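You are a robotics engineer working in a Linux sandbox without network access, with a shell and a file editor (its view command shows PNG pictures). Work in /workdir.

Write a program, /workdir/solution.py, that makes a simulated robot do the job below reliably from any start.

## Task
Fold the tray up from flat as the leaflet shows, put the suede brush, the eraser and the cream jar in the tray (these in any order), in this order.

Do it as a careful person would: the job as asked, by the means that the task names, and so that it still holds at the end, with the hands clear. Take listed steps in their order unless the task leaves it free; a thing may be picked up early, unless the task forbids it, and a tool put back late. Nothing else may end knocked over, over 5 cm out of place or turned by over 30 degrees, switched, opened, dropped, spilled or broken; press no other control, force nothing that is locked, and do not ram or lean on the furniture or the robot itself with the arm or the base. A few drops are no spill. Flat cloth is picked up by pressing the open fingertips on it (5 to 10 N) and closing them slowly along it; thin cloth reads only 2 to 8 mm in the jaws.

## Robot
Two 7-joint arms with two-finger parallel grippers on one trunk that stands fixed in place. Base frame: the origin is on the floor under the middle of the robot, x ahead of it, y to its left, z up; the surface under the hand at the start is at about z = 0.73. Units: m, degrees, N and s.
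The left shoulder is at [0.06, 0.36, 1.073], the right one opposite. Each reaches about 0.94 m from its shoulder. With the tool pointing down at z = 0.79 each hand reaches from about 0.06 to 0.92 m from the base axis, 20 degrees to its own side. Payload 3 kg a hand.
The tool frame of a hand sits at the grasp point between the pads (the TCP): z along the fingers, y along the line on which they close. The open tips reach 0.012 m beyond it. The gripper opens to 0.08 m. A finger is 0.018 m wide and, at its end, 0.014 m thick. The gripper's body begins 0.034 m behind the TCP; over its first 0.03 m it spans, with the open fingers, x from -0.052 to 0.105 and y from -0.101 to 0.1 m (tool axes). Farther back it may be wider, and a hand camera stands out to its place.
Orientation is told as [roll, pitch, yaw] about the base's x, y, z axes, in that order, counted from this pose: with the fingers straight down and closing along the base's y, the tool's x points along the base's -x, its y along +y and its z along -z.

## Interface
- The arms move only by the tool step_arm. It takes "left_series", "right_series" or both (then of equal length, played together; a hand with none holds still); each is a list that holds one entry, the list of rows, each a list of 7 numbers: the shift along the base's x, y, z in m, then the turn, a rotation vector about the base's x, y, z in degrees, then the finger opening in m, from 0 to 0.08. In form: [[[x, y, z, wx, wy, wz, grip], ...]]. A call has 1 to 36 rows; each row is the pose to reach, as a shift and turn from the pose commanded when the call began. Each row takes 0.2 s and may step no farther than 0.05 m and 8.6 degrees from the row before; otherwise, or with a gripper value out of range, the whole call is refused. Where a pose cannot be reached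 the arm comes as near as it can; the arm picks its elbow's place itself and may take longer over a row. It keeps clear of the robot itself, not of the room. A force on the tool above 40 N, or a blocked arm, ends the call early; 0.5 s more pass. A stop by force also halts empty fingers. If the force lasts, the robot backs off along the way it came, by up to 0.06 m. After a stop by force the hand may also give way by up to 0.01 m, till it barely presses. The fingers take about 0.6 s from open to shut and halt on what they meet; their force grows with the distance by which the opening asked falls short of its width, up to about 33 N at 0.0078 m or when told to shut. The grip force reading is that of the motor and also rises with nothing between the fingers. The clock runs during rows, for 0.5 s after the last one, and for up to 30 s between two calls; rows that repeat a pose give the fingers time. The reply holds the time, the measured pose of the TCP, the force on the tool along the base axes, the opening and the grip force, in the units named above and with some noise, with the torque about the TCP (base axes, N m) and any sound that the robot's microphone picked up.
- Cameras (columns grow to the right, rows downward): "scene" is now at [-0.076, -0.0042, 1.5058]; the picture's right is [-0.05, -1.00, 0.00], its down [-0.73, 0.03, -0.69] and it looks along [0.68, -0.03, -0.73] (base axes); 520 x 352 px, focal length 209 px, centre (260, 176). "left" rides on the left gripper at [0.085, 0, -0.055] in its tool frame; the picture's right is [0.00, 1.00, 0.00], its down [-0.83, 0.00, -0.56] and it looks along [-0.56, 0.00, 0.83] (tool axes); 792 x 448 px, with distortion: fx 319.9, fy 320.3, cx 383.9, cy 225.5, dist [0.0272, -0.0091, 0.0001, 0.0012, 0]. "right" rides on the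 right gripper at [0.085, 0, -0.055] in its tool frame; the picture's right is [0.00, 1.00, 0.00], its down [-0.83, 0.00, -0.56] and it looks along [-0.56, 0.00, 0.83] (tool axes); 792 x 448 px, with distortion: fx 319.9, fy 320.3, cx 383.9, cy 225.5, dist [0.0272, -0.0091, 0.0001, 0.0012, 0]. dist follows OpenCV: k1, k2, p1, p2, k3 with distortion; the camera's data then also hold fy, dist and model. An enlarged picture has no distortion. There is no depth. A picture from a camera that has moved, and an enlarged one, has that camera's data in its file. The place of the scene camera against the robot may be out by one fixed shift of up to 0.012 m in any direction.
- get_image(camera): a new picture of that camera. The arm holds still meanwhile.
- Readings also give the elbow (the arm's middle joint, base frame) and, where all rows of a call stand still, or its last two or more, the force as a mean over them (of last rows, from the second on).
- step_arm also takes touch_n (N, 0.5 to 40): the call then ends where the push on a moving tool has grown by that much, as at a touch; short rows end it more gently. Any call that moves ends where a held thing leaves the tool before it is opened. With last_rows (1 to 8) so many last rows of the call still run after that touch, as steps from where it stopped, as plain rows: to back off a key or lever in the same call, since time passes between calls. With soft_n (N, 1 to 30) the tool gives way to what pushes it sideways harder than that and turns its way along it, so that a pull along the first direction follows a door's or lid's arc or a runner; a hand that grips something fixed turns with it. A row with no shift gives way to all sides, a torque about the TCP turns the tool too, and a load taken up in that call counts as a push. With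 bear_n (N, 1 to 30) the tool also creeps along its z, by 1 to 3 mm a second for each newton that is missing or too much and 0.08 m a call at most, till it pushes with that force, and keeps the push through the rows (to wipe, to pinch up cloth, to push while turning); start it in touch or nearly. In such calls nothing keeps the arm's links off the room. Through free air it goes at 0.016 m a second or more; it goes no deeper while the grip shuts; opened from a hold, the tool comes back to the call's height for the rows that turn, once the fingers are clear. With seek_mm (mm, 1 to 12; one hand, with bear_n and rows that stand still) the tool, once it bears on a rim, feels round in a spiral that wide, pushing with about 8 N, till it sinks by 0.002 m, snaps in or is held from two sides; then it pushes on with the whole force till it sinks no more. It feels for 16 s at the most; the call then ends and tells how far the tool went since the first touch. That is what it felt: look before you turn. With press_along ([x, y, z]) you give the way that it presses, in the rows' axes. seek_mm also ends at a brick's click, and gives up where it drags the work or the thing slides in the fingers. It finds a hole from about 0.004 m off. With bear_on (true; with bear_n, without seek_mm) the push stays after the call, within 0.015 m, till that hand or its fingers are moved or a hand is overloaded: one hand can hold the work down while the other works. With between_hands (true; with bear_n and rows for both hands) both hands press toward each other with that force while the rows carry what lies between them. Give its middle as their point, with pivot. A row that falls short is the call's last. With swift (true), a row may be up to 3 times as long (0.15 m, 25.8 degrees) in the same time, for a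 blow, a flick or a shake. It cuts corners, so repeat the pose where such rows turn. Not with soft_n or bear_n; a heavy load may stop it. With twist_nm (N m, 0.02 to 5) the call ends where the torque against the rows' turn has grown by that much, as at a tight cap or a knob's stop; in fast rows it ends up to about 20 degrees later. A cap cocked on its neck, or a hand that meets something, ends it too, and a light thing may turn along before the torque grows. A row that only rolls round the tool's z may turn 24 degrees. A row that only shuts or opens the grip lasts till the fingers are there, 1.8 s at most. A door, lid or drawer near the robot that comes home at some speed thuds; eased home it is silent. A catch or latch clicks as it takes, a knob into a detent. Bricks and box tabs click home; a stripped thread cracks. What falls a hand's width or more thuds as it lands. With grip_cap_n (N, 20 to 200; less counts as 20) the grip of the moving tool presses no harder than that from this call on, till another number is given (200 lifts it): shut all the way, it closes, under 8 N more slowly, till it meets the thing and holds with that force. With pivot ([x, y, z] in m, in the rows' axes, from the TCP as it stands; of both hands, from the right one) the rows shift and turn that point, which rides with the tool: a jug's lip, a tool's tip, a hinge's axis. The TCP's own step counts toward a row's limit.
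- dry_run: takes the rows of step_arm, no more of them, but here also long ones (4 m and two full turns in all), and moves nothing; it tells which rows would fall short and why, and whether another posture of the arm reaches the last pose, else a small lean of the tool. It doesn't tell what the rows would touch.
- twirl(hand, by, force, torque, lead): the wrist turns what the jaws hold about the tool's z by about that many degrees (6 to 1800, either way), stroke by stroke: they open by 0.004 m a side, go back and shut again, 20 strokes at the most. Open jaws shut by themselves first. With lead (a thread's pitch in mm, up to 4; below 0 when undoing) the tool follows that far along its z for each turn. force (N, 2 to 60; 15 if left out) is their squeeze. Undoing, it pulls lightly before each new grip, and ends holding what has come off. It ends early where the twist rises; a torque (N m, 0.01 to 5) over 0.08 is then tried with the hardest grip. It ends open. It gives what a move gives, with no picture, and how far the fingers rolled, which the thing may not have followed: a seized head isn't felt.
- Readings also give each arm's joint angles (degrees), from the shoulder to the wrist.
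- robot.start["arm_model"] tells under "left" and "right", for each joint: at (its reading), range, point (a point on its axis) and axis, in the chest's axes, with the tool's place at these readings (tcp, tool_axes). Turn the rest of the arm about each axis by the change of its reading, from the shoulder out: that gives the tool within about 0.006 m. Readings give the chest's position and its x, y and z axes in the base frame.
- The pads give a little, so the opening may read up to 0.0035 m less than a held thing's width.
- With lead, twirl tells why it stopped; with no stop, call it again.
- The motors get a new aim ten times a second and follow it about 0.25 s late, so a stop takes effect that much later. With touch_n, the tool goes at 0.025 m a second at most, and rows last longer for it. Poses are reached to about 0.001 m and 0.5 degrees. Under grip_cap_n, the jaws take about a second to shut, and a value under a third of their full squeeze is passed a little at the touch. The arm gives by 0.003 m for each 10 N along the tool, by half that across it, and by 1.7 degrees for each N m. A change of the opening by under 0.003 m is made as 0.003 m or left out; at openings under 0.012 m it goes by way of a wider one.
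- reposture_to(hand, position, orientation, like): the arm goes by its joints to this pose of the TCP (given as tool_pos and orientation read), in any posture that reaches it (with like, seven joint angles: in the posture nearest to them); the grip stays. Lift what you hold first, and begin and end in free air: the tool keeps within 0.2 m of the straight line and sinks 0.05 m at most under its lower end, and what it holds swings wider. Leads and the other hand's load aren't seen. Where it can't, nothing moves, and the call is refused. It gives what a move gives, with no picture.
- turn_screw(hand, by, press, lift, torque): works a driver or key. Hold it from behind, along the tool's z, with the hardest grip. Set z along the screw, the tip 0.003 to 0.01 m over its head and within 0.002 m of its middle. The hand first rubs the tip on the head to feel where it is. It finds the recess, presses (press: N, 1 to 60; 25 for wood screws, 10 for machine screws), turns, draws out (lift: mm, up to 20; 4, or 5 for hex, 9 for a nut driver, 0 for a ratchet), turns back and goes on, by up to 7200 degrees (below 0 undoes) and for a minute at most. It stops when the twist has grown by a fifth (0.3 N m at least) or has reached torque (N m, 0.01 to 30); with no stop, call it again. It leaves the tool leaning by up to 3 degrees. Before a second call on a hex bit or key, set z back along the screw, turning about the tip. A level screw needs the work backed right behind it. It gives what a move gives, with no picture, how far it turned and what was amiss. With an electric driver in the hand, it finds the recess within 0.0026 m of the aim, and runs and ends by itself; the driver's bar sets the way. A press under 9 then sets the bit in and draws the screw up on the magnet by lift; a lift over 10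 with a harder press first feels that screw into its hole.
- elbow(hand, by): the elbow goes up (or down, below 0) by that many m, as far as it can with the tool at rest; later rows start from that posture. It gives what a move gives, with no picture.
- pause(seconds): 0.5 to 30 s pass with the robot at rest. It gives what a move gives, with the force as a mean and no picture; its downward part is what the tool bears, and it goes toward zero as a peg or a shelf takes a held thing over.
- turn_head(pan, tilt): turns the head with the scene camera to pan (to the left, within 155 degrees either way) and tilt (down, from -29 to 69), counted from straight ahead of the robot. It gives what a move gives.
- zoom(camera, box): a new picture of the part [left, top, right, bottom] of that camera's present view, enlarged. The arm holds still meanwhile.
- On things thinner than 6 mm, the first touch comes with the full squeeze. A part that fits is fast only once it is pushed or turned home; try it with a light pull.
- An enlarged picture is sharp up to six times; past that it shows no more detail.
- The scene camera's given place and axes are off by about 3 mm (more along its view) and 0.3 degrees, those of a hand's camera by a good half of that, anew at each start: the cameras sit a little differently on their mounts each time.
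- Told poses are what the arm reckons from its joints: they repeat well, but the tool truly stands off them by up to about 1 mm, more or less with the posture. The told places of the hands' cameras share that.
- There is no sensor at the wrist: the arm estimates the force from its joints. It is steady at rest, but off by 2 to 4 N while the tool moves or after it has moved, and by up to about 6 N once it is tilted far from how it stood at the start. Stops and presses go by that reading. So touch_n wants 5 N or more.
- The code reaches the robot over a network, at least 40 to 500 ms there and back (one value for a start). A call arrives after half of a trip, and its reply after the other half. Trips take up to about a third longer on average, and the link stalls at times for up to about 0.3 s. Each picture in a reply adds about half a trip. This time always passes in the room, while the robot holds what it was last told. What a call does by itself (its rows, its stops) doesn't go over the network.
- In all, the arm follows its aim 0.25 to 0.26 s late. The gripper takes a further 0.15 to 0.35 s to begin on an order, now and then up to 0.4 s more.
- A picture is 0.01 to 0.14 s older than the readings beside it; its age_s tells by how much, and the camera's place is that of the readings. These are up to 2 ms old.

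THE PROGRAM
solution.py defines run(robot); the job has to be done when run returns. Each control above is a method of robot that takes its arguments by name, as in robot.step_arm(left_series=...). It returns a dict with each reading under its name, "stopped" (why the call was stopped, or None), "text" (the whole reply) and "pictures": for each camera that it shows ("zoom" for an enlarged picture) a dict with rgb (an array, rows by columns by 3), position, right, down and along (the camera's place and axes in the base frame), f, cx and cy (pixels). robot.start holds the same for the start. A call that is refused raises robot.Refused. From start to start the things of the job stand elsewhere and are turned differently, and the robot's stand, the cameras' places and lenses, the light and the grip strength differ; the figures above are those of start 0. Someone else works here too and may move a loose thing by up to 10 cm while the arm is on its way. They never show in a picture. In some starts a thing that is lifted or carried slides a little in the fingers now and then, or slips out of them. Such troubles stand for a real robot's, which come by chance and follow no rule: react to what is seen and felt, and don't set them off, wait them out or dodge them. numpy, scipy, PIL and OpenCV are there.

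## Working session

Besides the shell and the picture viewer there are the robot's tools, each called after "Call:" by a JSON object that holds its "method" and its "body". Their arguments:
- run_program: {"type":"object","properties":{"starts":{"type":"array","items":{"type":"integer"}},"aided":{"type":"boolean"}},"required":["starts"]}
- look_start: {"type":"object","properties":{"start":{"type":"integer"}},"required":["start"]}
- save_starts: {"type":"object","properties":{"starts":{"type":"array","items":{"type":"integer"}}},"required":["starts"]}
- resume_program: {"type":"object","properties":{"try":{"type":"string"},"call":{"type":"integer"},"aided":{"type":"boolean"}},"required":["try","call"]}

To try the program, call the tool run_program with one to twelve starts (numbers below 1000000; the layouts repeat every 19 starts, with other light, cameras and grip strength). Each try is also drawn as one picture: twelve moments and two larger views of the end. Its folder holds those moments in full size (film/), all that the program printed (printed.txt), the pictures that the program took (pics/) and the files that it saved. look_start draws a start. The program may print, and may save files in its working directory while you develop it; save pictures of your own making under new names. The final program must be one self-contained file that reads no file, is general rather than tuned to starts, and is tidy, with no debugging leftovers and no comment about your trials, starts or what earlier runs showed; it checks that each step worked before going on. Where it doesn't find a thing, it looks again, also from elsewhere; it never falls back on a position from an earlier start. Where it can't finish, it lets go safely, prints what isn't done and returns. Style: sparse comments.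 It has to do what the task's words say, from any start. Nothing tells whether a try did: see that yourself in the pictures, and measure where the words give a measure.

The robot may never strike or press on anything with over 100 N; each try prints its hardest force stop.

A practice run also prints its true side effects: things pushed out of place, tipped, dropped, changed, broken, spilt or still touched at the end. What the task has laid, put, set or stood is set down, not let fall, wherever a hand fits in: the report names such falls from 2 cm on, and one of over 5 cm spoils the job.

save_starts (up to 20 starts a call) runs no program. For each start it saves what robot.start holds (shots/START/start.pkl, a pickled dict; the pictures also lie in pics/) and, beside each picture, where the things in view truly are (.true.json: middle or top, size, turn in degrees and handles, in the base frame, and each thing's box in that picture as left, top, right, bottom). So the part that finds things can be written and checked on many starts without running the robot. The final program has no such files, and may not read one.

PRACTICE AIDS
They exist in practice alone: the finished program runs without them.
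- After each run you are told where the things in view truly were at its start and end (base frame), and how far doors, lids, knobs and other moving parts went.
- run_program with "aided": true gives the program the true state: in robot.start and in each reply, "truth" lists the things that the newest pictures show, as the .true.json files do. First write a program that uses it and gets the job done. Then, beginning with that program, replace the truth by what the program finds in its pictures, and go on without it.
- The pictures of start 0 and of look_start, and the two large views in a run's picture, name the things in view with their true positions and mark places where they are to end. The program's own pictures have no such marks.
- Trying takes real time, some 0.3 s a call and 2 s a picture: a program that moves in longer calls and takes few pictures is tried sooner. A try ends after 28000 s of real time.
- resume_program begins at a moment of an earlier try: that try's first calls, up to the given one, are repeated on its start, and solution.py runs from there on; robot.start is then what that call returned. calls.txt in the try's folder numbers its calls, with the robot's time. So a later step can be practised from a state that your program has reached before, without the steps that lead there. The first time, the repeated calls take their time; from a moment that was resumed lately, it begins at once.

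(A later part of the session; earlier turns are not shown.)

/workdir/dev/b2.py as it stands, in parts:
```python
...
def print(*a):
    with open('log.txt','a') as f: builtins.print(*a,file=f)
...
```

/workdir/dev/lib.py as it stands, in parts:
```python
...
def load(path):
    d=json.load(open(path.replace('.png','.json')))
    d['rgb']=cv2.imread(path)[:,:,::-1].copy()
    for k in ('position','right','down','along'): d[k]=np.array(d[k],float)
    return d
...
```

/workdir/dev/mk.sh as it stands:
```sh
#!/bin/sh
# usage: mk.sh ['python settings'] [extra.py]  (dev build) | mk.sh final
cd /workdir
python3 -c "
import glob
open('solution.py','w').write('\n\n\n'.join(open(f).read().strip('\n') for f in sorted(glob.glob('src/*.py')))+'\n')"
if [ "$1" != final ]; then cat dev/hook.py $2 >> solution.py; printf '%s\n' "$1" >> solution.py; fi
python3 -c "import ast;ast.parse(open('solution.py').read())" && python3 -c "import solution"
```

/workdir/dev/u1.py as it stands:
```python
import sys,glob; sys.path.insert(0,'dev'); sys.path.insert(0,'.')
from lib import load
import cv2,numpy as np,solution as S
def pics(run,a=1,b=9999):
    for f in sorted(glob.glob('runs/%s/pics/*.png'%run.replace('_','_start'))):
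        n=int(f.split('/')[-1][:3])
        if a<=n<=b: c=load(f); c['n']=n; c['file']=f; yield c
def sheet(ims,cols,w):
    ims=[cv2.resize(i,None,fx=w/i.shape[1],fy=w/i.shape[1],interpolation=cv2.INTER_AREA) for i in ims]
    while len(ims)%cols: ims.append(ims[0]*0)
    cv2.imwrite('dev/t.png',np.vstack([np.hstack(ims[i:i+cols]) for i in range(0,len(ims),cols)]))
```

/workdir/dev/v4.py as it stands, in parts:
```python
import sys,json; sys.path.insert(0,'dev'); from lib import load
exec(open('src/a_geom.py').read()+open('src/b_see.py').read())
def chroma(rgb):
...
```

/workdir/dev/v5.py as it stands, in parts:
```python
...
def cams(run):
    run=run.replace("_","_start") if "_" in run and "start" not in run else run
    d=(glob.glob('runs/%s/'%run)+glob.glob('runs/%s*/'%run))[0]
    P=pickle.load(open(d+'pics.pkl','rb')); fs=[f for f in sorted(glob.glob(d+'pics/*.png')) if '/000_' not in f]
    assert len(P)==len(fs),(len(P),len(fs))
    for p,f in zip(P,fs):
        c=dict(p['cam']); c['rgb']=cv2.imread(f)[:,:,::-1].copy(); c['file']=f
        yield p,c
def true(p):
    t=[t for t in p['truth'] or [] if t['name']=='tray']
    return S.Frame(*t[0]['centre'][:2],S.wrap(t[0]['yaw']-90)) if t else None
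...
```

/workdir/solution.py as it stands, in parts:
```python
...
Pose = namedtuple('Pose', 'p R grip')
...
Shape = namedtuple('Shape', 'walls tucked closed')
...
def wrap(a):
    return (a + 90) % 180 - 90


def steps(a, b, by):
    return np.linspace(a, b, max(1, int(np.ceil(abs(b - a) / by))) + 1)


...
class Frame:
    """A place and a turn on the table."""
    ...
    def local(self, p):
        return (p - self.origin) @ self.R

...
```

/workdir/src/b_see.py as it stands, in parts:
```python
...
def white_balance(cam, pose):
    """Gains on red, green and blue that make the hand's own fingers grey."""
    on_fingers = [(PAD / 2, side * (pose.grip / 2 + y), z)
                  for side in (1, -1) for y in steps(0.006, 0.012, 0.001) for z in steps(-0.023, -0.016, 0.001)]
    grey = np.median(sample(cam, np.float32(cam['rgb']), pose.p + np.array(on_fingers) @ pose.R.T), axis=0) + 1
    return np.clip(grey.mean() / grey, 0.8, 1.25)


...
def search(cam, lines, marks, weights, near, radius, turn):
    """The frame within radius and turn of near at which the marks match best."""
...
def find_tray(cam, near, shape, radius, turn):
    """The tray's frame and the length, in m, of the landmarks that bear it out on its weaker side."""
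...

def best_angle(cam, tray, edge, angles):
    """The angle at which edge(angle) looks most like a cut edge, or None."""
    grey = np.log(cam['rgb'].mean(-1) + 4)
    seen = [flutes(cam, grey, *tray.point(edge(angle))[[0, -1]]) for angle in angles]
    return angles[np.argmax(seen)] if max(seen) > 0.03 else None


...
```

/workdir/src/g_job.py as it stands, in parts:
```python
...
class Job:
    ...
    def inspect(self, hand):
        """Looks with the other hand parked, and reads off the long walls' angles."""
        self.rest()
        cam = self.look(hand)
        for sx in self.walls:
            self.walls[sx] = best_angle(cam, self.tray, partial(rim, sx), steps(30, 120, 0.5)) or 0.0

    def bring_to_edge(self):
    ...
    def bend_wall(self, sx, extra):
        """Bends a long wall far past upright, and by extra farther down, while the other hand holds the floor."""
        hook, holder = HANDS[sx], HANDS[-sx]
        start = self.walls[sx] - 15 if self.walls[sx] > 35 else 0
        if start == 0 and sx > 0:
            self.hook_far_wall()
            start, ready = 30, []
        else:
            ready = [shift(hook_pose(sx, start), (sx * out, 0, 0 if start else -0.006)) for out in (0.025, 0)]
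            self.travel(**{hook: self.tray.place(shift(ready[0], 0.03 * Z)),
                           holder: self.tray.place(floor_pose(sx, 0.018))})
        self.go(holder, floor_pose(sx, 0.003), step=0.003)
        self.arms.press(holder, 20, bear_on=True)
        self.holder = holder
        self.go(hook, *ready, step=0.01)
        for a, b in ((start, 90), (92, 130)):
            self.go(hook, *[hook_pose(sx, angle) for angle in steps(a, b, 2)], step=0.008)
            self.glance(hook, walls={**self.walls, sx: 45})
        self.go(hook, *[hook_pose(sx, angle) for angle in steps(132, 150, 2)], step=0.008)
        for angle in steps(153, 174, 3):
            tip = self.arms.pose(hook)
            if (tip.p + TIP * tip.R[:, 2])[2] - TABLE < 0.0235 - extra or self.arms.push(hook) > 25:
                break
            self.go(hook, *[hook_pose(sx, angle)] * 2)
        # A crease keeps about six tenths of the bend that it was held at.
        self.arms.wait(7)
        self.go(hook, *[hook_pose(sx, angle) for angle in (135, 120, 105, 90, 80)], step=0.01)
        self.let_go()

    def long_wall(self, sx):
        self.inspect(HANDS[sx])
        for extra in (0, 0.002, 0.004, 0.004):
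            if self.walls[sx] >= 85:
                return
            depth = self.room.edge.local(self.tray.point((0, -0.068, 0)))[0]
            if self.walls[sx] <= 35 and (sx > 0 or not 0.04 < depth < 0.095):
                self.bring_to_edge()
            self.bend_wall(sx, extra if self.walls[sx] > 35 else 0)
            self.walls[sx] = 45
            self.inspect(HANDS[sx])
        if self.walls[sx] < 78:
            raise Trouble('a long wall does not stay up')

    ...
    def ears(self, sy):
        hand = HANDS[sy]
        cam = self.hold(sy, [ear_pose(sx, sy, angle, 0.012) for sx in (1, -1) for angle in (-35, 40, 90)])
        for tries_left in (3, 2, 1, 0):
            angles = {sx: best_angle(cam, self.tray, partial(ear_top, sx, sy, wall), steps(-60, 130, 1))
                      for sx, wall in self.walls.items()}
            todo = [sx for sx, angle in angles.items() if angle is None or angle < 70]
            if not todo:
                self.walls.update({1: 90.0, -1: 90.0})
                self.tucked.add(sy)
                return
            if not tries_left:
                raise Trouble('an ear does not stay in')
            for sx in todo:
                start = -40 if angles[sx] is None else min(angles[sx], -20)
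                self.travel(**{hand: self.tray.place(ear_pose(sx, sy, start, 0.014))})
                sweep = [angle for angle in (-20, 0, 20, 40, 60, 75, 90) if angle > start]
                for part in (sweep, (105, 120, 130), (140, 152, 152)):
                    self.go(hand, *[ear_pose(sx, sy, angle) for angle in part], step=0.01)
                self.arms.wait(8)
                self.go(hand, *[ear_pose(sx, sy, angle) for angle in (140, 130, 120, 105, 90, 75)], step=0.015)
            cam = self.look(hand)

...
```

View /workdir/dev/t.png

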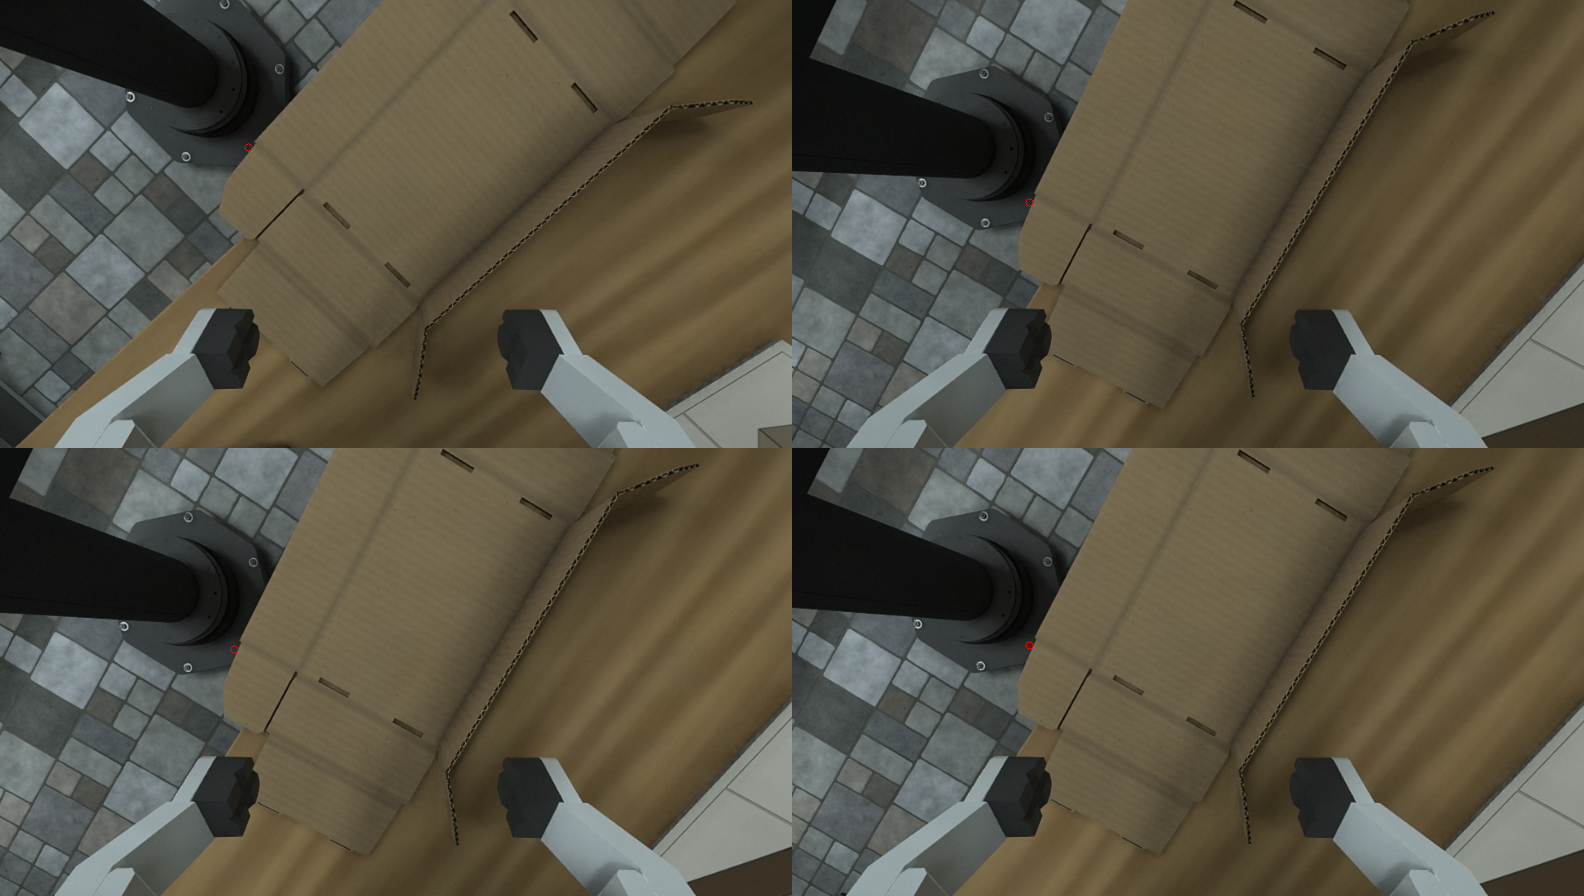

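```bash
cd /workdir && cat > dev/u7.py <<'E'
import glob,re,numpy as np
W=[];E=[]
for f in sorted(glob.glob('runs/04[4-9]_*/log.txt')+glob.glob('runs/05*/log.txt')):
    step=None; k=0; last=''
    for l in open(f):
        m=re.search(r'== (\w+)',l)
        if m: step=m.group(1)
        if ' find r' in l: k=0; last=l
        m=re.match(r'\s+angle (\S+) amp (\S+) med (\S+)',l)
        if m:
            ang=dict((a,float(b)) for a,b in re.findall(r'(\w+)=(-?\d+)',last))
            a=None if m.group(1)=='None' else float(m.group(1))
            if step in('prepare','long_wall'): W.append((ang.get('bw' if k==0 else 'fw',0),a,float(m.group(2)),k,f.split('/')[1]))
            else: E.append((float(m.group(2)),a,f.split('/')[1],last.split('|')[1].strip()))
            k+=1
for k in (0,1):
    up=sorted(w[2] for w in W if w[0]>30 and w[3]==k); flat=sorted(w[2] for w in W if w[0]<=30 and w[3]==k)
    print(k,len(up),up[:12],len(flat),flat[-12:])
print([w for w in W if w[0]>30 and w[2]<0.1])
print([w for w in W if 10<w[0]<84])
print(len(E)); 
for e in sorted(E,key=lambda e:e[0])[:16]: print(e)
E
python3 dev/u7.py
```

```text
0 128 [0.119, 0.119, 0.127, 0.147, 0.148, 0.148, 0.148, 0.149, 0.15, 0.151, 0.152, 0.156] 159 [0.024, 0.025, 0.025, 0.025, 0.026, 0.026, 0.026, 0.027, 0.027, 0.028, 0.029, 0.03]
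1 32 [0.173, 0.196, 0.198, 0.233, 0.237, 0.238, 0.244, 0.247, 0.252, 0.256, 0.266, 0.295] 255 [0.048, 0.049, 0.049, 0.05, 0.05, 0.051, 0.054, 0.054, 0.055, 0.056, 0.058, 0.061]
[]
[(14.0, None, 0.01, 1, '045_start10'), (73.0, 72.0, 0.185, 0, '045_start18'), (17.0, None, 0.014, 1, '045_start4'), (12.0, None, 0.012, 1, '047_start13'), (14.0, None, 0.011, 1, '047_start13'), (16.0, None, 0.008, 1, '047_start13'), (12.0, None, 0.005, 1, '047_start13'), (12.0, None, 0.004, 1, '047_start19'), (12.0, None, 0.01, 1, '047_start19'), (12.0, None, 0.009, 1, '047_start19'), (82.0, 79.0, 0.169, 0, '047_start19'), (12.0, None, 0.009, 1, '047_start19'), (82.0, 79.5, 0.158, 0, '047_start19'), (12.0, None, 0.01, 1, '047_start19'), (82.0, 79.0, 0.162, 0, '047_start19'), (12.0, None, 0.011, 1, '047_start19'), (12.0, None, 0.01, 1, '047_start19'), (82.0, 80.0, 0.164, 0, '047_start19'), (12.0, None, 0.01, 1, '047_start19'), (82.0, 82.0, 0.127, 0, '047_start19'), (12.0, None, 0.003, 1, '047_start19')]
256
(0.062, -40.0, '045_start18', 'bw=89 fw=90 lbe=89 lfe=90 rbe=-39 rfe=-36')
(0.067, -39.0, '050_start106', 'bw=89 fw=90 lbe=88 lfe=91 rbe=-38 rfe=-35')
(0.073, -41.0, '045_start13', 'bw=88 fw=90 lbe=89 lfe=90 rbe=-37 rfe=-37')
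(0.08, -38.0, '047_start13', 'bw=88 fw=90 lbe=89 lfe=90 rbe=-36 rfe=-39')
(0.089, -37.0, '045_start17', 'bw=89 fw=90 lbe=90 lfe=90 rbe=-37 rfe=-37')
(0.096, 93.0, '050_start103', 'bw=90 fw=90 lbe=89 lfe=90 rbe=89 rfe=90')
(0.097, -43.0, '047_start21', 'bw=94 fw=90 lbe=-39 lfe=-38 rbe=-39 rfe=-38')
(0.097, -45.0, '050_start103', 'bw=93 fw=90 lbe=-37 lfe=-38 rbe=-36 rfe=-38')
(0.102, 91.0, '050_start106', 'bw=89 fw=90 lbe=88 lfe=91 rbe=88 rfe=89')
(0.105, -37.0, '050_start13', 'bw=88 fw=90 lbe=89 lfe=90 rbe=-34 rfe=-39')
(0.109, 91.0, '045_start18', 'bw=90 fw=90 lbe=89 lfe=90 rbe=89 rfe=89')
(0.109, -43.0, '047_start10', 'bw=94 fw=90 lbe=-39 lfe=-37 rbe=-39 rfe=-37')
(0.112, 84.0, '047_start22', 'bw=91 fw=90 lbe=89 lfe=91 rbe=90 rfe=90')
(0.112, 92.0, '050_start106', 'bw=89 fw=90 lbe=88 lfe=91 rbe=88 rfe=89')
(0.113, -46.0, '050_start13', 'bw=92 fw=90 lbe=-34 lfe=-39 rbe=-34 rfe=-39')
(0.114, -42.0, '047_start30', 'bw=92 fw=90 lbe=-33 lfe=-37 rbe=-32 rfe=-37')
```

```bash
cd /workdir && python3 - <<'E'
def sub(f,a,b,n=1):
    s=open(f).read(); assert s.count(a)==n,(f,a,s.count(a))
    open(f,'w').write(s.replace(a,b))
sub('src/b_see.py','def best_angle(cam, tray, edge, angles):','def best_angle(cam, tray, edge, angles, least):')
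sub('src/b_see.py','max(seen) > 0.03 else','max(seen) > least else')
sub('src/g_job.py',"""        for sx in self.walls:
            self.walls[sx] = best_angle(cam, self.tray, partial(rim, sx), steps(30, 120, 0.5)) or 0.0
""","""        # From above, a wall that is less than half way up can't be told from a flat one.
        for sx in self.walls:
            self.walls[sx] = best_angle(cam, self.tray, partial(rim, sx), steps(55, 120, 0.5), 0.06) or 0.0
""")
sub('src/g_job.py',"steps(-60, 130, 1))","steps(-60, 130, 1), 0.03)")
sub('src/g_job.py',"start = self.walls[sx] - 15 if self.walls[sx] > 35 else 0","start = max(0, self.walls[sx] - 15)")
sub('src/g_job.py',"if self.walls[sx] <= 35 and (","if not self.walls[sx] and (")
sub('src/g_job.py',"extra if self.walls[sx] > 35 else 0","extra if self.walls[sx] else 0")
E
sed -i "s/c\['rgb'\]=cv2.imread(f)\[:,:,::-1\].copy()/c['rgb']=np.float32(cv2.imread(f)[:,:,::-1])/" dev/v5.py
sh dev/mk.sh final; awk 'length>120' solution.py
grep -h "angle" runs/04[0-3]_start15/log.txt | head -40
cat > dev/u8.py <<'E'
from u1 import *
import json
T=[x for x in json.load(open('shots/1019/pics/000_scene.true.json'))['things'] if x['name']=='tray'][0]
F=S.Frame(*T['centre'][:2],S.wrap(T['yaw']+90)); print(F.origin,F.yaw)
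shape=S.Shape({1:0.,-1:0.},set(),set()); gains={}
P=[]
for c in pics('053_1019',1,60):
    hand='left' if 'left' in c['file'] else 'right'
    R=np.column_stack([0.56*-c['along']-0.83*c['down'],c['right'],0.83*c['along']-0.56*c['down']]); 
    pose=S.Pose(c['position']-R@S.CAMERA,R,0.08)
    if hand not in gains: gains[hand]=S.white_balance(c,pose); print(hand,gains[hand])
    c['rgb']=np.float32(c['rgb']*gains[hand])
    f,e=S.find_tray(c,S.Frame(0.6,c['position'][1]),shape,0.3,90); print(c['n'],hand,F.local(f.origin).round(3),round(f.yaw-F.yaw,1),round(e,3))
    if len(P)>12: break
    P.append(c)
E
python3 dev/u8.py
```

```text
[0.606 0.148 0.73 ] -13.0
left [1.1246519  0.97554106 0.92101055]
2 left [ 0.001 -0.004  0.   ] -0.4 0.111
right [1.0296328  0.9814903  0.99017626]
3 right [-0.004 -0.21   0.   ] -0.2 0.037
5 left [ 0.001 -0.004  0.   ] -0.4 0.117
6 right [-0.003 -0.208  0.   ] -0.2 0.038
9 left [ 0.001 -0.004  0.   ] -0.4 0.097
10 right [-0.003 -0.21   0.   ] -0.2 0.034
12 left [ 0.001 -0.003  0.   ] -0.5 0.058
13 right [-0.002 -0.208  0.   ] -0.1 0.028
16 left [ 0.001 -0.004  0.   ] -0.4 0.039
17 right [ 0.174 -0.189  0.   ] 85.5 0.028
19 left [ 0.001 -0.004  0.   ] -0.4 0.118
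20 right [-0.003 -0.209  0.   ] -0.2 0.036
25 left [ 0.001 -0.004  0.   ] -0.3 0.113
26 right [-0.005 -0.21   0.   ] -0.3 0.036grep: runs/04[0-3]_start15/log.txt: No such file or directory
```

```bash
cd /workdir && sh dev/mk.sh "STRICT=False; VERBOSE=('end_wall','long_wall','ears','put','prepare','fetch_tray')"
```

```text
(no output)
```

Call:
{"method": "run_program", "body": {"starts": [1019,1007,2016,2020,2021,2022,2023,2024,2025,2028,2031,2046], "aided": true}}

```text
start 1019: the program ran to its end; ended at 624 s after 301 calls; force stops 0; side effects: none; picture: runs/057_start1019/film.png
truly, at the start (base frame, m): tray middle [0.606, 0.148, 0.731], turned 77.0 degrees; suede brush middle [0.728, -0.128, 0.755], turned -171.0 degrees; tray inside top [0.602, 0.149, 0.733], turned 77.0 degrees; eraser middle [0.734, -0.208, 0.75], turned 178.0 degrees; cream jar middle [0.741, -0.295, 0.76], turned -175.0 degrees; tray right back ear middle [0.542, 0.309, 0.731], turned to 0.0 degrees (shut 90.0, open 0.0); tray back wall middle [0.508, 0.172, 0.731], turned to 0.0 degrees (shut 90.0, open 0.0); tray right outer wall middle [0.639, 0.287, 0.731], turned to 0.0 degrees (shut 90.0, open 0.0); tray right wall top middle [0.647, 0.318, 0.731], turned to 0.0 degrees (shut 90.0, open 0.0); tray right inner wall middle [0.654, 0.349, 0.731], turned to 0.0 degrees (shut 90.0, open 0.0); tray right front ear middle [0.735, 0.263, 0.731], turned to 0.0 degrees (shut 90.0, open 0.0); tray front wall middle [0.704, 0.125, 0.731], turned to 0.0 degrees (shut 90.0, open 0.0); tray left back ear middle [0.476, 0.033, 0.731], turned to 0.0 degrees (shut 90.0, open 0.0); tray left outer wall middle [0.573, 0.01, 0.731], turned to 0.0 degrees (shut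 90.0, open 0.0); tray left inner wall middle [0.558, -0.053, 0.731], turned to 0.0 degrees (shut 90.0, open 0.0); tray left wall top middle [0.565, -0.022, 0.731], turned to 0.0 degrees (shut 90.0, open 0.0)
truly, at the end (base frame, m): tray middle [0.534, 0.12, 0.731], turned 90.0 degrees; suede brush middle [0.516, 0.152, 0.748], turned -90.0 degrees; tray inside top [0.53, 0.12, 0.733], turned 90.0 degrees; eraser middle [0.561, 0.064, 0.743], turned -180.0 degrees; cream jar middle [0.56, 0.16, 0.753], turned -175.0 degrees; tray left wall top middle [0.535, 0.009, 0.79], turned to 89.3 degrees (shut 90.0, open 0.0); tray front wall middle [0.606, 0.12, 0.761], turned to 89.4 degrees (shut 90.0, open 0.0); tray left inner wall middle [0.535, 0.013, 0.761], turned to 90.0 degrees (shut 90.0, open 0.0); tray left outer wall middle [0.535, 0.006, 0.761], turned to 89.5 degrees (shut 90.0, open 0.0); tray back wall middle [0.463, 0.119, 0.761], turned to 90.3 degrees (shut 90.0, open 0.0); tray left back ear middle [0.496, 0.009, 0.759], turned to 89.6 degrees (shut 90.0, open 0.0); tray right wall top middle [0.534, 0.23, 0.79], turned to 89.5 degrees (shut 90.0, open 0.0); tray right inner wall middle [0.534, 0.226, 0.761], turned to 89.8 degrees (shut 90.0, open 0.0); tray right outer wall middle [0.534, 0.233, 0.761], turned to 89.5 degrees (shut 90.0, open 0.0); tray right back ear middle [0.494, 0.229, 0.759], turned to 89.6 degrees (shut 90.0, open 0.0); small black work board middle [0.734, -0.203, 0.735], turned -175.0 degrees
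truly, parts that move: tray right back ear turns from 90 (shut) to 0 (open) degrees: 0 at the start, -69.3 to 152.9 on the way, 89.6 at the end; tray back wall turns from 90 (shut) to 0 (open) degrees: 0 at the start, -0.9 to 158.1 on the way, 90.3 at the end; tray right outer wall turns from 90 (shut) to 0 (open) degrees: 0 at the start, 0 to 90.4 on the way, 89.5 at the end; tray right wall top turns from 90 (shut) to 0 (open) degrees: 0 at the start, 0 to 99.5 on the way, 89.5 at the end; tray right inner wall turns from 90 (shut) to 0 (open) degrees: 0 at the start, 0 to 109.8 on the way, 89.8 at the end; tray right front ear turns from 90 (shut) to 0 (open) degrees: 0 at the start, -67.4 to 150.7 on the way, 89.6 at the end; tray front wall turns from 90 (shut) to 0 (open) degrees: 0 at the start, 0 to 157.5 on the way, 89.4 at the end; tray left back ear turns from 90 (shut) to 0 (open) degrees: 0 at the start, -69.3 to 150.2 on the way, 89.6 at the end

start 1007: the program ran to its end; ended at 668 s after 302 calls; force stops 0; side effects: none; picture: runs/057_start1007/film.png
truly, at the start (base frame, m): tray middle [0.678, 0.26, 0.731], turned 62.0 degrees; suede brush middle [0.69, -0.142, 0.755], turned 153.0 degrees; tray inside top [0.675, 0.262, 0.733], turned 62.0 degrees; eraser middle [0.649, -0.21, 0.75], turned 142.0 degrees; cream jar middle [0.605, -0.285, 0.76], turned 149.0 degrees; small black work board middle [0.652, -0.206, 0.735], turned 149.0 degrees; tray left back ear middle [0.524, 0.181, 0.731], turned to 0.0 degrees (shut 90.0, open 0.0); tray back wall middle [0.589, 0.307, 0.731], turned to 0.0 degrees (shut 90.0, open 0.0); tray left outer wall middle [0.612, 0.134, 0.731], turned to 0.0 degrees (shut 90.0,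 open 0.0); tray left wall top middle [0.597, 0.105, 0.731], turned to 0.0 degrees (shut 90.0, open 0.0); tray left inner wall middle [0.582, 0.077, 0.731], turned to 0.0 degrees (shut 90.0, open 0.0); tray left front ear middle [0.7, 0.088, 0.731], turned to 0.0 degrees (shut 90.0, open 0.0); tray right back ear middle [0.657, 0.432, 0.731], turned to 0.0 degrees (shut 90.0, open 0.0)
truly, at the end (base frame, m): tray middle [0.582, 0.079, 0.731], turned 70.0 degrees; suede brush middle [0.577, 0.114, 0.748], turned -110.0 degrees; tray inside top [0.579, 0.08, 0.733], turned 70.0 degrees; eraser middle [0.588, 0.019, 0.743], turned 160.0 degrees; cream jar middle [0.625, 0.106, 0.753], turned 114.0 degrees; tray left wall top middle [0.545, -0.025, 0.79], turned to 88.7 degrees (shut 90.0, open 0.0); tray front wall middle [0.649, 0.054, 0.761], turned to 90.2 degrees (shut 90.0, open 0.0); tray left inner wall middle [0.546, -0.021, 0.761], turned to 90.6 degrees (shut 90.0, open 0.0); tray left outer wall middle [0.543, -0.028, 0.761], turned to 89.5 degrees (shut 90.0, open 0.0); tray back wall middle [0.515, 0.103, 0.761], turned to 90.3 degrees (shut 90.0, open 0.0); tray left back ear middle [0.508, -0.011, 0.759], turned to 89.6 degrees (shut 90.0, open 0.0); tray right wall top middle [0.62, 0.182, 0.789], turned to 90.5 degrees (shut 90.0, open 0.0); tray right inner wall middle [0.619, 0.178, 0.761], turned to 88.8 degrees (shut 90.0, open 0.0); tray right outer wall middle [0.621, 0.185, 0.761], turned to 89.5 degrees (shut 90.0, open 0.0); tray right back ear middle [0.584, 0.195, 0.759], turned to 89.6 degrees (shut 90.0, open 0.0); small black work board middle [0.652, -0.206, 0.735], turned 149.0 degrees
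truly, parts that move: tray left back ear turns from 90 (shut) to 0 (open) degrees: 0 at the start, -65.6 to 151.7 on the way, 89.6 at the end; tray back wall turns from 90 (shut) to 0 (open) degrees: 0 at the start, -0.7 to 156.9 on the way, 90.3 at the end; tray left outer wall turns from 90 (shut) to 0 (open) degrees: 0 at the start, -1.9 to 90.5 on the way, 89.5 at the end; tray left wall top turns from 90 (shut) to 0 (open) degrees: 0 at the start, 0 to 98.8 on the way, 88.7 at the end; tray left inner wall turns from 90 (shut) to 0 (open) degrees: 0 at the start, 0 to 109.7 on the way, 90.6 at the end; tray left front ear turns from 90 (shut) to 0 (open) degrees: 0 at the start, -70 to 152 on the way, 89.6 at the end; tray right back ear turns from 90 (shut) to 0 (open) degrees: 0 at the start, -65.6 to 153.1 on the way, 89.6 at the end; tray front wall turns from 90 (shut) to 0 (open) degrees: 0 at the start, 0 to 158.3 on the way, 90.2 at the end

start 2016: the program ran to its end; ended at 650 s after 293 calls; force stops 0; side effects: none; picture: runs/057_start2016/film.png
truly, at the start (base frame, m): tray middle [0.627, 0.017, 0.731], turned -65.0 degrees; suede brush middle [0.782, -0.371, 0.755], turned 71.0 degrees; tray inside top [0.631, 0.019, 0.733], turned -65.0 degrees; eraser middle [0.708, -0.34, 0.75], turned 60.0 degrees; cream jar middle [0.628, -0.306, 0.76], turned 67.0 degrees; tray right front ear middle [0.596, -0.153, 0.731], turned to 0.0 degrees (shut 90.0, open 0.0); small black work board middle [0.713, -0.342, 0.735], turned 67.0 degrees; tray left front ear middle [0.478, 0.105, 0.731], turned to 0.0 degrees (shut 90.0, open 0.0); tray right inner wall middle [0.713, -0.171, 0.731], turned to 0.0 degrees (shut 90.0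, open 0.0); tray right wall top middle [0.7, -0.142, 0.731], turned to 0.0 degrees (shut 90.0, open 0.0); tray front wall middle [0.536, -0.024, 0.731], turned to 0.0 degrees (shut 90.0, open 0.0); tray right outer wall middle [0.687, -0.112, 0.731], turned to 0.0 degrees (shut 90.0, open 0.0); tray left outer wall middle [0.568, 0.147, 0.731], turned to 0.0 degrees (shut 90.0, open 0.0); tray left wall top middle [0.555, 0.176, 0.731], turned to 0.0 degrees (shut 90.0, open 0.0); tray left inner wall middle [0.542, 0.205, 0.731], turned to 0.0 degrees (shut 90.0, open 0.0); tray right back ear middle [0.777, -0.071, 0.731], turned to 0.0 degrees (shut 90.0, open 0.0)
truly, at the end (base frame, m): tray middle [0.588, 0.063, 0.731], turned -100.0 degrees; suede brush middle [0.577, 0.096, 0.748], turned 81.0 degrees; tray inside top [0.592, 0.062, 0.733], turned -100.0 degrees; eraser middle [0.6, 0.004, 0.743], turned -10.0 degrees; cream jar middle [0.625, 0.097, 0.753], turned 44.0 degrees; tray right wall top middle [0.569, -0.046, 0.79], turned to 89.2 degrees (shut 90.0, open 0.0); tray back wall middle [0.658, 0.051, 0.761], turned to 90.6 degrees (shut 90.0, open 0.0); tray right inner wall middle [0.57, -0.042, 0.761], turned to 90.1 degrees (shut 90.0, open 0.0); tray right outer wall middle [0.569, -0.049, 0.761], turned to 89.5 degrees (shut 90.0, open 0.0); tray front wall middle [0.517, 0.075, 0.761], turned to 89.7 degrees (shut 90.0, open 0.0); tray right front ear middle [0.53, -0.039, 0.759], turned to 89.6 degrees (shut 90.0, open 0.0); tray left wall top middle [0.607, 0.171, 0.79], turned to 89.8 degrees (shut 90.0, open 0.0); tray left inner wall middle [0.606, 0.168, 0.761], turned to 89.5 degrees (shut 90.0, open 0.0); tray left outer wall middle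 [0.607, 0.175, 0.761], turned to 89.5 degrees (shut 90.0, open 0.0); tray left front ear middle [0.568, 0.178, 0.759], turned to 89.6 degrees (shut 90.0, open 0.0); tray leaflet middle [0.929, 0.105, 0.863], turned -88.0 degrees
truly, parts that move: tray right front ear turns from 90 (shut) to 0 (open) degrees: 0 at the start, -66.7 to 153 on the way, 89.6 at the end; tray left front ear turns from 90 (shut) to 0 (open) degrees: 0 at the start, -66.7 to 154.1 on the way, 89.6 at the end; tray right inner wall turns from 90 (shut) to 0 (open) degrees: 0 at the start, 0 to 105 on the way, 90.1 at the end; tray right wall top turns from 90 (shut) to 0 (open) degrees: 0 at the start, 0 to 99.4 on the way, 89.2 at the end; tray front wall turns from 90 (shut) to 0 (open) degrees: 0 at the start, -0.9 to 157.3 on the way, 89.7 at the end; tray right outer wall turns from 90 (shut) to 0 (open) degrees: 0 at the start, 0 to 90.5 on the way, 89.5 at the end; tray left outer wall turns from 90 (shut) to 0 (open) degrees: 0 at the start, 0 to 90.4 on the way, 89.5 at the end; tray left wall top turns from 90 (shut) to 0 (open) degrees: 0 at the start, 0 to 98.9 on the way, 89.8 at the end

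start 2020: the program ran to its end; ended at 604 s after 286 calls; force stops 0; side effects: none; picture: runs/057_start2020/film.png
truly, at the start (base frame, m): tray middle [0.562, 0.184, 0.731], turned -73.0 degrees; suede brush middle [0.646, -0.334, 0.755], turned 16.0 degrees; tray inside top [0.566, 0.185, 0.733], turned -73.0 degrees; eraser middle [0.629, -0.256, 0.75], turned 5.0 degrees; cream jar middle [0.612, -0.17, 0.76], turned 12.0 degrees; small black work board middle [0.63, -0.26, 0.735], turned 12.0 degrees; tray front wall middle [0.466, 0.155, 0.731], turned to 0.0 degrees (shut 90.0, open 0.0); tray right front ear middle [0.509, 0.019, 0.731], turned to 0.0 degrees (shut 90.0, open 0.0); tray left front ear middle [0.426, 0.291, 0.731], turned to 0.0 degrees (shut 90.0, open 0.0); tray right outer wall middle [0.604, 0.047, 0.731], turned to 0.0 degrees (shut 90.0, open 0.0); tray left outer wall middle [0.521, 0.32, 0.731], turned to 0.0 degrees (shut 90.0, open 0.0); tray back wall middle [0.659, 0.213, 0.731], turned to 0.0 degrees (shut 90.0, open 0.0); tray right wall top middle [0.613, 0.016, 0.731], turned to 0.0 degrees (shut 90.0, open 0.0); tray left wall top middle [0.512, 0.351, 0.731], turned to 0.0 degrees (shut 90.0, open 0.0); tray right inner wall middle [0.622, -0.014, 0.731], turned to 0.0 degrees (shut 90.0, open 0.0); tray left inner wall middle [0.503, 0.382, 0.731], turned to 0.0 degrees (shut 90.0, open 0.0)
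truly, at the end (base frame, m): tray middle [0.536, 0.119, 0.731], turned -100.0 degrees; suede brush middle [0.526, 0.151, 0.748], turned 80.0 degrees; tray inside top [0.54, 0.119, 0.733], turned -100.0 degrees; eraser middle [0.548, 0.062, 0.743], turned -10.0 degrees; cream jar middle [0.575, 0.153, 0.753], turned -14.0 degrees; tray right wall top middle [0.516, 0.011, 0.79], turned to 88.9 degrees (shut 90.0, open 0.0); tray back wall middle [0.606, 0.106, 0.761], turned to 89.9 degrees (shut 90.0, open 0.0); tray right inner wall middle [0.516, 0.015, 0.761], turned to 90.3 degrees (shut 90.0, open 0.0); tray right outer wall middle [0.515, 0.008, 0.761], turned to 89.5 degrees (shut 90.0, open 0.0); tray front wall middle [0.465, 0.132, 0.761], turned to 90.3 degrees (shut 90.0, open 0.0); tray right front ear middle [0.477, 0.018, 0.759], turned to 89.6 degrees (shut 90.0, open 0.0); tray left wall top middle [0.556, 0.228, 0.789], turned to 90.7 degrees (shut 90.0, open 0.0); tray left inner wall middle [0.555, 0.224, 0.761], turned to 88.6 degrees (shut 90.0, open 0.0); tray left outer wall middle [0.556, 0.231, 0.761], turned to 89.5 degrees (shut 90.0, open 0.0); tray left front ear middle [0.517, 0.235, 0.759], turned to 89.6 degrees (shut 90.0, open 0.0); tray leaflet middle [0.884, 0.111, 0.863], turned -94.0 degrees
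truly, parts that move: tray front wall turns from 90 (shut) to 0 (open) degrees: 0 at the start, -1 to 157.6 on the way, 90.3 at the end; tray right front ear turns from 90 (shut) to 0 (open) degrees: 0 at the start, -68 to 150.1 on the way, 89.6 at the end; tray left front ear turns from 90 (shut) to 0 (open) degrees: 0 at the start, -68 to 151.5 on the way, 89.6 at the end; tray right outer wall turns from 90 (shut) to 0 (open) degrees: 0 at the start, -2 to 90.5 on the way, 89.5 at the end; tray left outer wall turns from 90 (shut) to 0 (open) degrees: 0 at the start, 0 to 90.4 on the way, 89.5 at the end; tray back wall turns from 90 (shut) to 0 (open) degrees: 0 at the start, 0 to 157.6 on the way, 89.9 at the end; tray right wall top turns from 90 (shut) to 0 (open) degrees: 0 at the start, 0 to 98.9 on the way, 88.9 at the end; tray left wall top turns from 90 (shut) to 0 (open) degrees: 0 at the start, 0 to 99.6 on the way, 90.7 at the end

start 2021: the program ran to its end; ended at 723 s after 307 calls; force stops 0; side effects: none; picture: runs/057_start2021/film.png
truly, at the start (base frame, m): tray middle [0.608, 0.271, 0.731], turned 97.0 degrees; suede brush middle [0.7, -0.211, 0.755], turned 0.0 degrees; tray inside top [0.604, 0.27, 0.733], turned 97.0 degrees; eraser middle [0.705, -0.132, 0.75], turned -11.0 degrees; cream jar middle [0.711, -0.045, 0.76], turned -4.0 degrees; small black work board middle [0.705, -0.137, 0.735], turned -4.0 degrees; tray back wall middle [0.508, 0.259, 0.731], turned to 0.0 degrees (shut 90.0, open 0.0); tray right back ear middle [0.493, 0.4, 0.731], turned to 0.0 degrees (shut 90.0, open 0.0); tray right outer wall middle [0.591, 0.412, 0.731], turned to 0.0 degrees (shut 90.0, open 0.0); tray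 front wall middle [0.708, 0.283, 0.731], turned to 0.0 degrees (shut 90.0, open 0.0); tray left back ear middle [0.527, 0.118, 0.731], turned to 0.0 degrees (shut 90.0, open 0.0); tray left outer wall middle [0.625, 0.129, 0.731], turned to 0.0 degrees (shut 90.0, open 0.0); tray right wall top middle [0.588, 0.445, 0.731], turned to 0.0 degrees (shut 90.0, open 0.0); tray left wall top middle [0.629, 0.097, 0.731], turned to 0.0 degrees (shut 90.0, open 0.0); tray right inner wall middle [0.584, 0.476, 0.731], turned to 0.0 degrees (shut 90.0, open 0.0); tray right front ear middle [0.69, 0.424, 0.731], turned to 0.0 degrees (shut 90.0, open 0.0)
truly, at the end (base frame, m): tray middle [0.535, 0.121, 0.731], turned 80.0 degrees; suede brush middle [0.524, 0.154, 0.748], turned 80.0 degrees; tray inside top [0.532, 0.122, 0.733], turned 80.0 degrees; eraser middle [0.548, 0.063, 0.743], turned -10.0 degrees; cream jar middle [0.574, 0.155, 0.753], turned -44.0 degrees; tray left wall top middle [0.516, 0.013, 0.79], turned to 88.6 degrees (shut 90.0, open 0.0); tray front wall middle [0.606, 0.109, 0.761], turned to 89.6 degrees (shut 90.0, open 0.0); tray left inner wall middle [0.517, 0.017, 0.761], turned to 90.7 degrees (shut 90.0, open 0.0); tray left outer wall middle [0.515, 0.01, 0.761], turned to 89.5 degrees (shut 90.0, open 0.0); tray left front ear middle [0.555, 0.006, 0.76], turned to 89.6 degrees (shut 90.0, open 0.0); tray back wall middle [0.465, 0.134, 0.761], turned to 90.0 degrees (shut 90.0, open 0.0); tray left back ear middle [0.477, 0.02, 0.759], turned to 89.6 degrees (shut 90.0, open 0.0); tray right wall top middle [0.555, 0.23, 0.789], turned to 91.0 degrees (shut 90.0, open 0.0); tray right inner wall middle [0.554, 0.226, 0.761], turned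 to 88.2 degrees (shut 90.0, open 0.0); tray right front ear middle [0.594, 0.223, 0.76], turned to 89.6 degrees (shut 90.0, open 0.0); tray right outer wall middle [0.555, 0.233, 0.761], turned to 89.5 degrees (shut 90.0, open 0.0)
truly, parts that move: tray back wall turns from 90 (shut) to 0 (open) degrees: 0 at the start, -0.7 to 158.4 on the way, 90 at the end; tray right back ear turns from 90 (shut) to 0 (open) degrees: 0 at the start, -70.4 to 153.5 on the way, 89.6 at the end; tray right outer wall turns from 90 (shut) to 0 (open) degrees: 0 at the start, 0 to 90.4 on the way, 89.5 at the end; tray front wall turns from 90 (shut) to 0 (open) degrees: 0 at the start, 0 to 158.6 on the way, 89.6 at the end; tray left back ear turns from 90 (shut) to 0 (open) degrees: 0 at the start, -70.4 to 150.9 on the way, 89.6 at the end; tray left outer wall turns from 90 (shut) to 0 (open) degrees: 0 at the start, -2.3 to 90.5 on the way, 89.5 at the end; tray right wall top turns from 90 (shut) to 0 (open) degrees: 0 at the start, 0 to 99.7 on the way, 91 at the end; tray left wall top turns from 90 (shut) to 0 (open) degrees: 0 at the start, 0 to 98.5 on the way, 88.6 at the end

start 2022: the program ran to its end; ended at 679 s after 332 calls; force stops 0; side effects: none; picture: runs/057_start2022/film.png
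truly, at the start (base frame, m): tray middle [0.545, 0.173, 0.731], turned -80.0 degrees; suede brush middle [0.72, -0.169, 0.755], turned 140.0 degrees; tray inside top [0.549, 0.174, 0.733], turned -80.0 degrees; eraser middle [0.664, -0.227, 0.75], turned 129.0 degrees; cream jar middle [0.604, -0.289, 0.76], turned 136.0 degrees; tray front wall middle [0.446, 0.156, 0.731], turned to 0.0 degrees (shut 90.0, open 0.0); tray back wall middle [0.644, 0.19, 0.731], turned to 0.0 degrees (shut 90.0, open 0.0); tray left outer wall middle [0.521, 0.314, 0.731], turned to 0.0 degrees (shut 90.0, open 0.0); tray right outer wall middle [0.569, 0.033, 0.731], turned to 0.0 degrees (shut 90.0, open 0.0); tray left front ear middle [0.423, 0.297, 0.731], turned to 0.0 degrees (shut 90.0, open 0.0); tray left back ear middle [0.619, 0.33, 0.731], turned to 0.0 degrees (shut 90.0, open 0.0); tray left wall top middle [0.516, 0.346, 0.731], turned to 0.0 degrees (shut 90.0, open 0.0); tray right front ear middle [0.471, 0.017, 0.731], turned to 0.0 degrees (shut 90.0, open 0.0); tray right back ear middle [0.667, 0.05, 0.731], turned to 0.0 degrees (shut 90.0, open 0.0); tray right wall top middle [0.574, 0.001, 0.731], turned to 0.0 degrees (shut 90.0, open 0.0); tray left inner wall middle [0.51, 0.377, 0.731], turned to 0.0 degrees (shut 90.0, open 0.0)
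truly, at the end (base frame, m): tray middle [0.484, 0.181, 0.731], turned -109.0 degrees; suede brush middle [0.478, 0.213, 0.748], turned -110.0 degrees; tray inside top [0.487, 0.179, 0.733], turned -109.0 degrees; eraser middle [0.489, 0.123, 0.743], turned 161.0 degrees; cream jar middle [0.527, 0.211, 0.753], turned 117.0 degrees; tray right wall top middle [0.447, 0.077, 0.79], turned to 88.7 degrees (shut 90.0, open 0.0); tray back wall middle [0.551, 0.157, 0.761], turned to 89.4 degrees (shut 90.0, open 0.0); tray right inner wall middle [0.448, 0.08, 0.761], turned to 90.6 degrees (shut 90.0, open 0.0); tray right outer wall middle [0.446, 0.073, 0.761], turned to 89.5 degrees (shut 90.0, open 0.0); tray right back ear middle [0.484, 0.064, 0.76], turned to 89.6 degrees (shut 90.0, open 0.0); tray front wall middle [0.416, 0.204, 0.761], turned to 90.0 degrees (shut 90.0, open 0.0); tray right front ear middle [0.41, 0.09, 0.759], turned to 89.6 degrees (shut 90.0, open 0.0); tray left wall top middle [0.52, 0.284, 0.789], turned to 90.6 degrees (shut 90.0, open 0.0); tray left inner wall middle [0.519, 0.281, 0.761], turned to 88.7 degrees (shut 90.0, open 0.0); tray left back ear middle [0.558, 0.271, 0.76], turned to 89.6 degrees (shut 90.0, open 0.0); tray left outer wall middle [0.521, 0.288, 0.761], turned to 89.5 degrees (shut 90.0, open 0.0)
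truly, parts that move: tray front wall turns from 90 (shut) to 0 (open) degrees: 0 at the start, -0.8 to 157.8 on the way, 90 at the end; tray back wall turns from 90 (shut) to 0 (open) degrees: 0 at the start, 0 to 154.9 on the way, 89.4 at the end; tray left outer wall turns from 90 (shut) to 0 (open) degrees: 0 at the start, 0 to 90.4 on the way, 89.5 at the end; tray right outer wall turns from 90 (shut) to 0 (open) degrees: 0 at the start, -0.9 to 90.5 on the way, 89.5 at the end; tray left front ear turns from 90 (shut) to 0 (open) degrees: 0 at the start, -68.3 to 152.9 on the way, 89.6 at the end; tray left back ear turns from 90 (shut) to 0 (open) degrees: 0 at the start, -58.8 to 149.7 on the way, 89.6 at the end; tray left wall top turns from 90 (shut) to 0 (open) degrees: 0 at the start, 0 to 99.5 on the way, 90.6 at the end; tray right front ear turns from 90 (shut) to 0 (open) degrees: 0 at the start, -68.3 to 153.3 on the way, 89.6 at the end

start 2023: the program ran to its end; ended at 615 s after 293 calls; force stops 0; side effects: none; picture: runs/057_start2023/film.png
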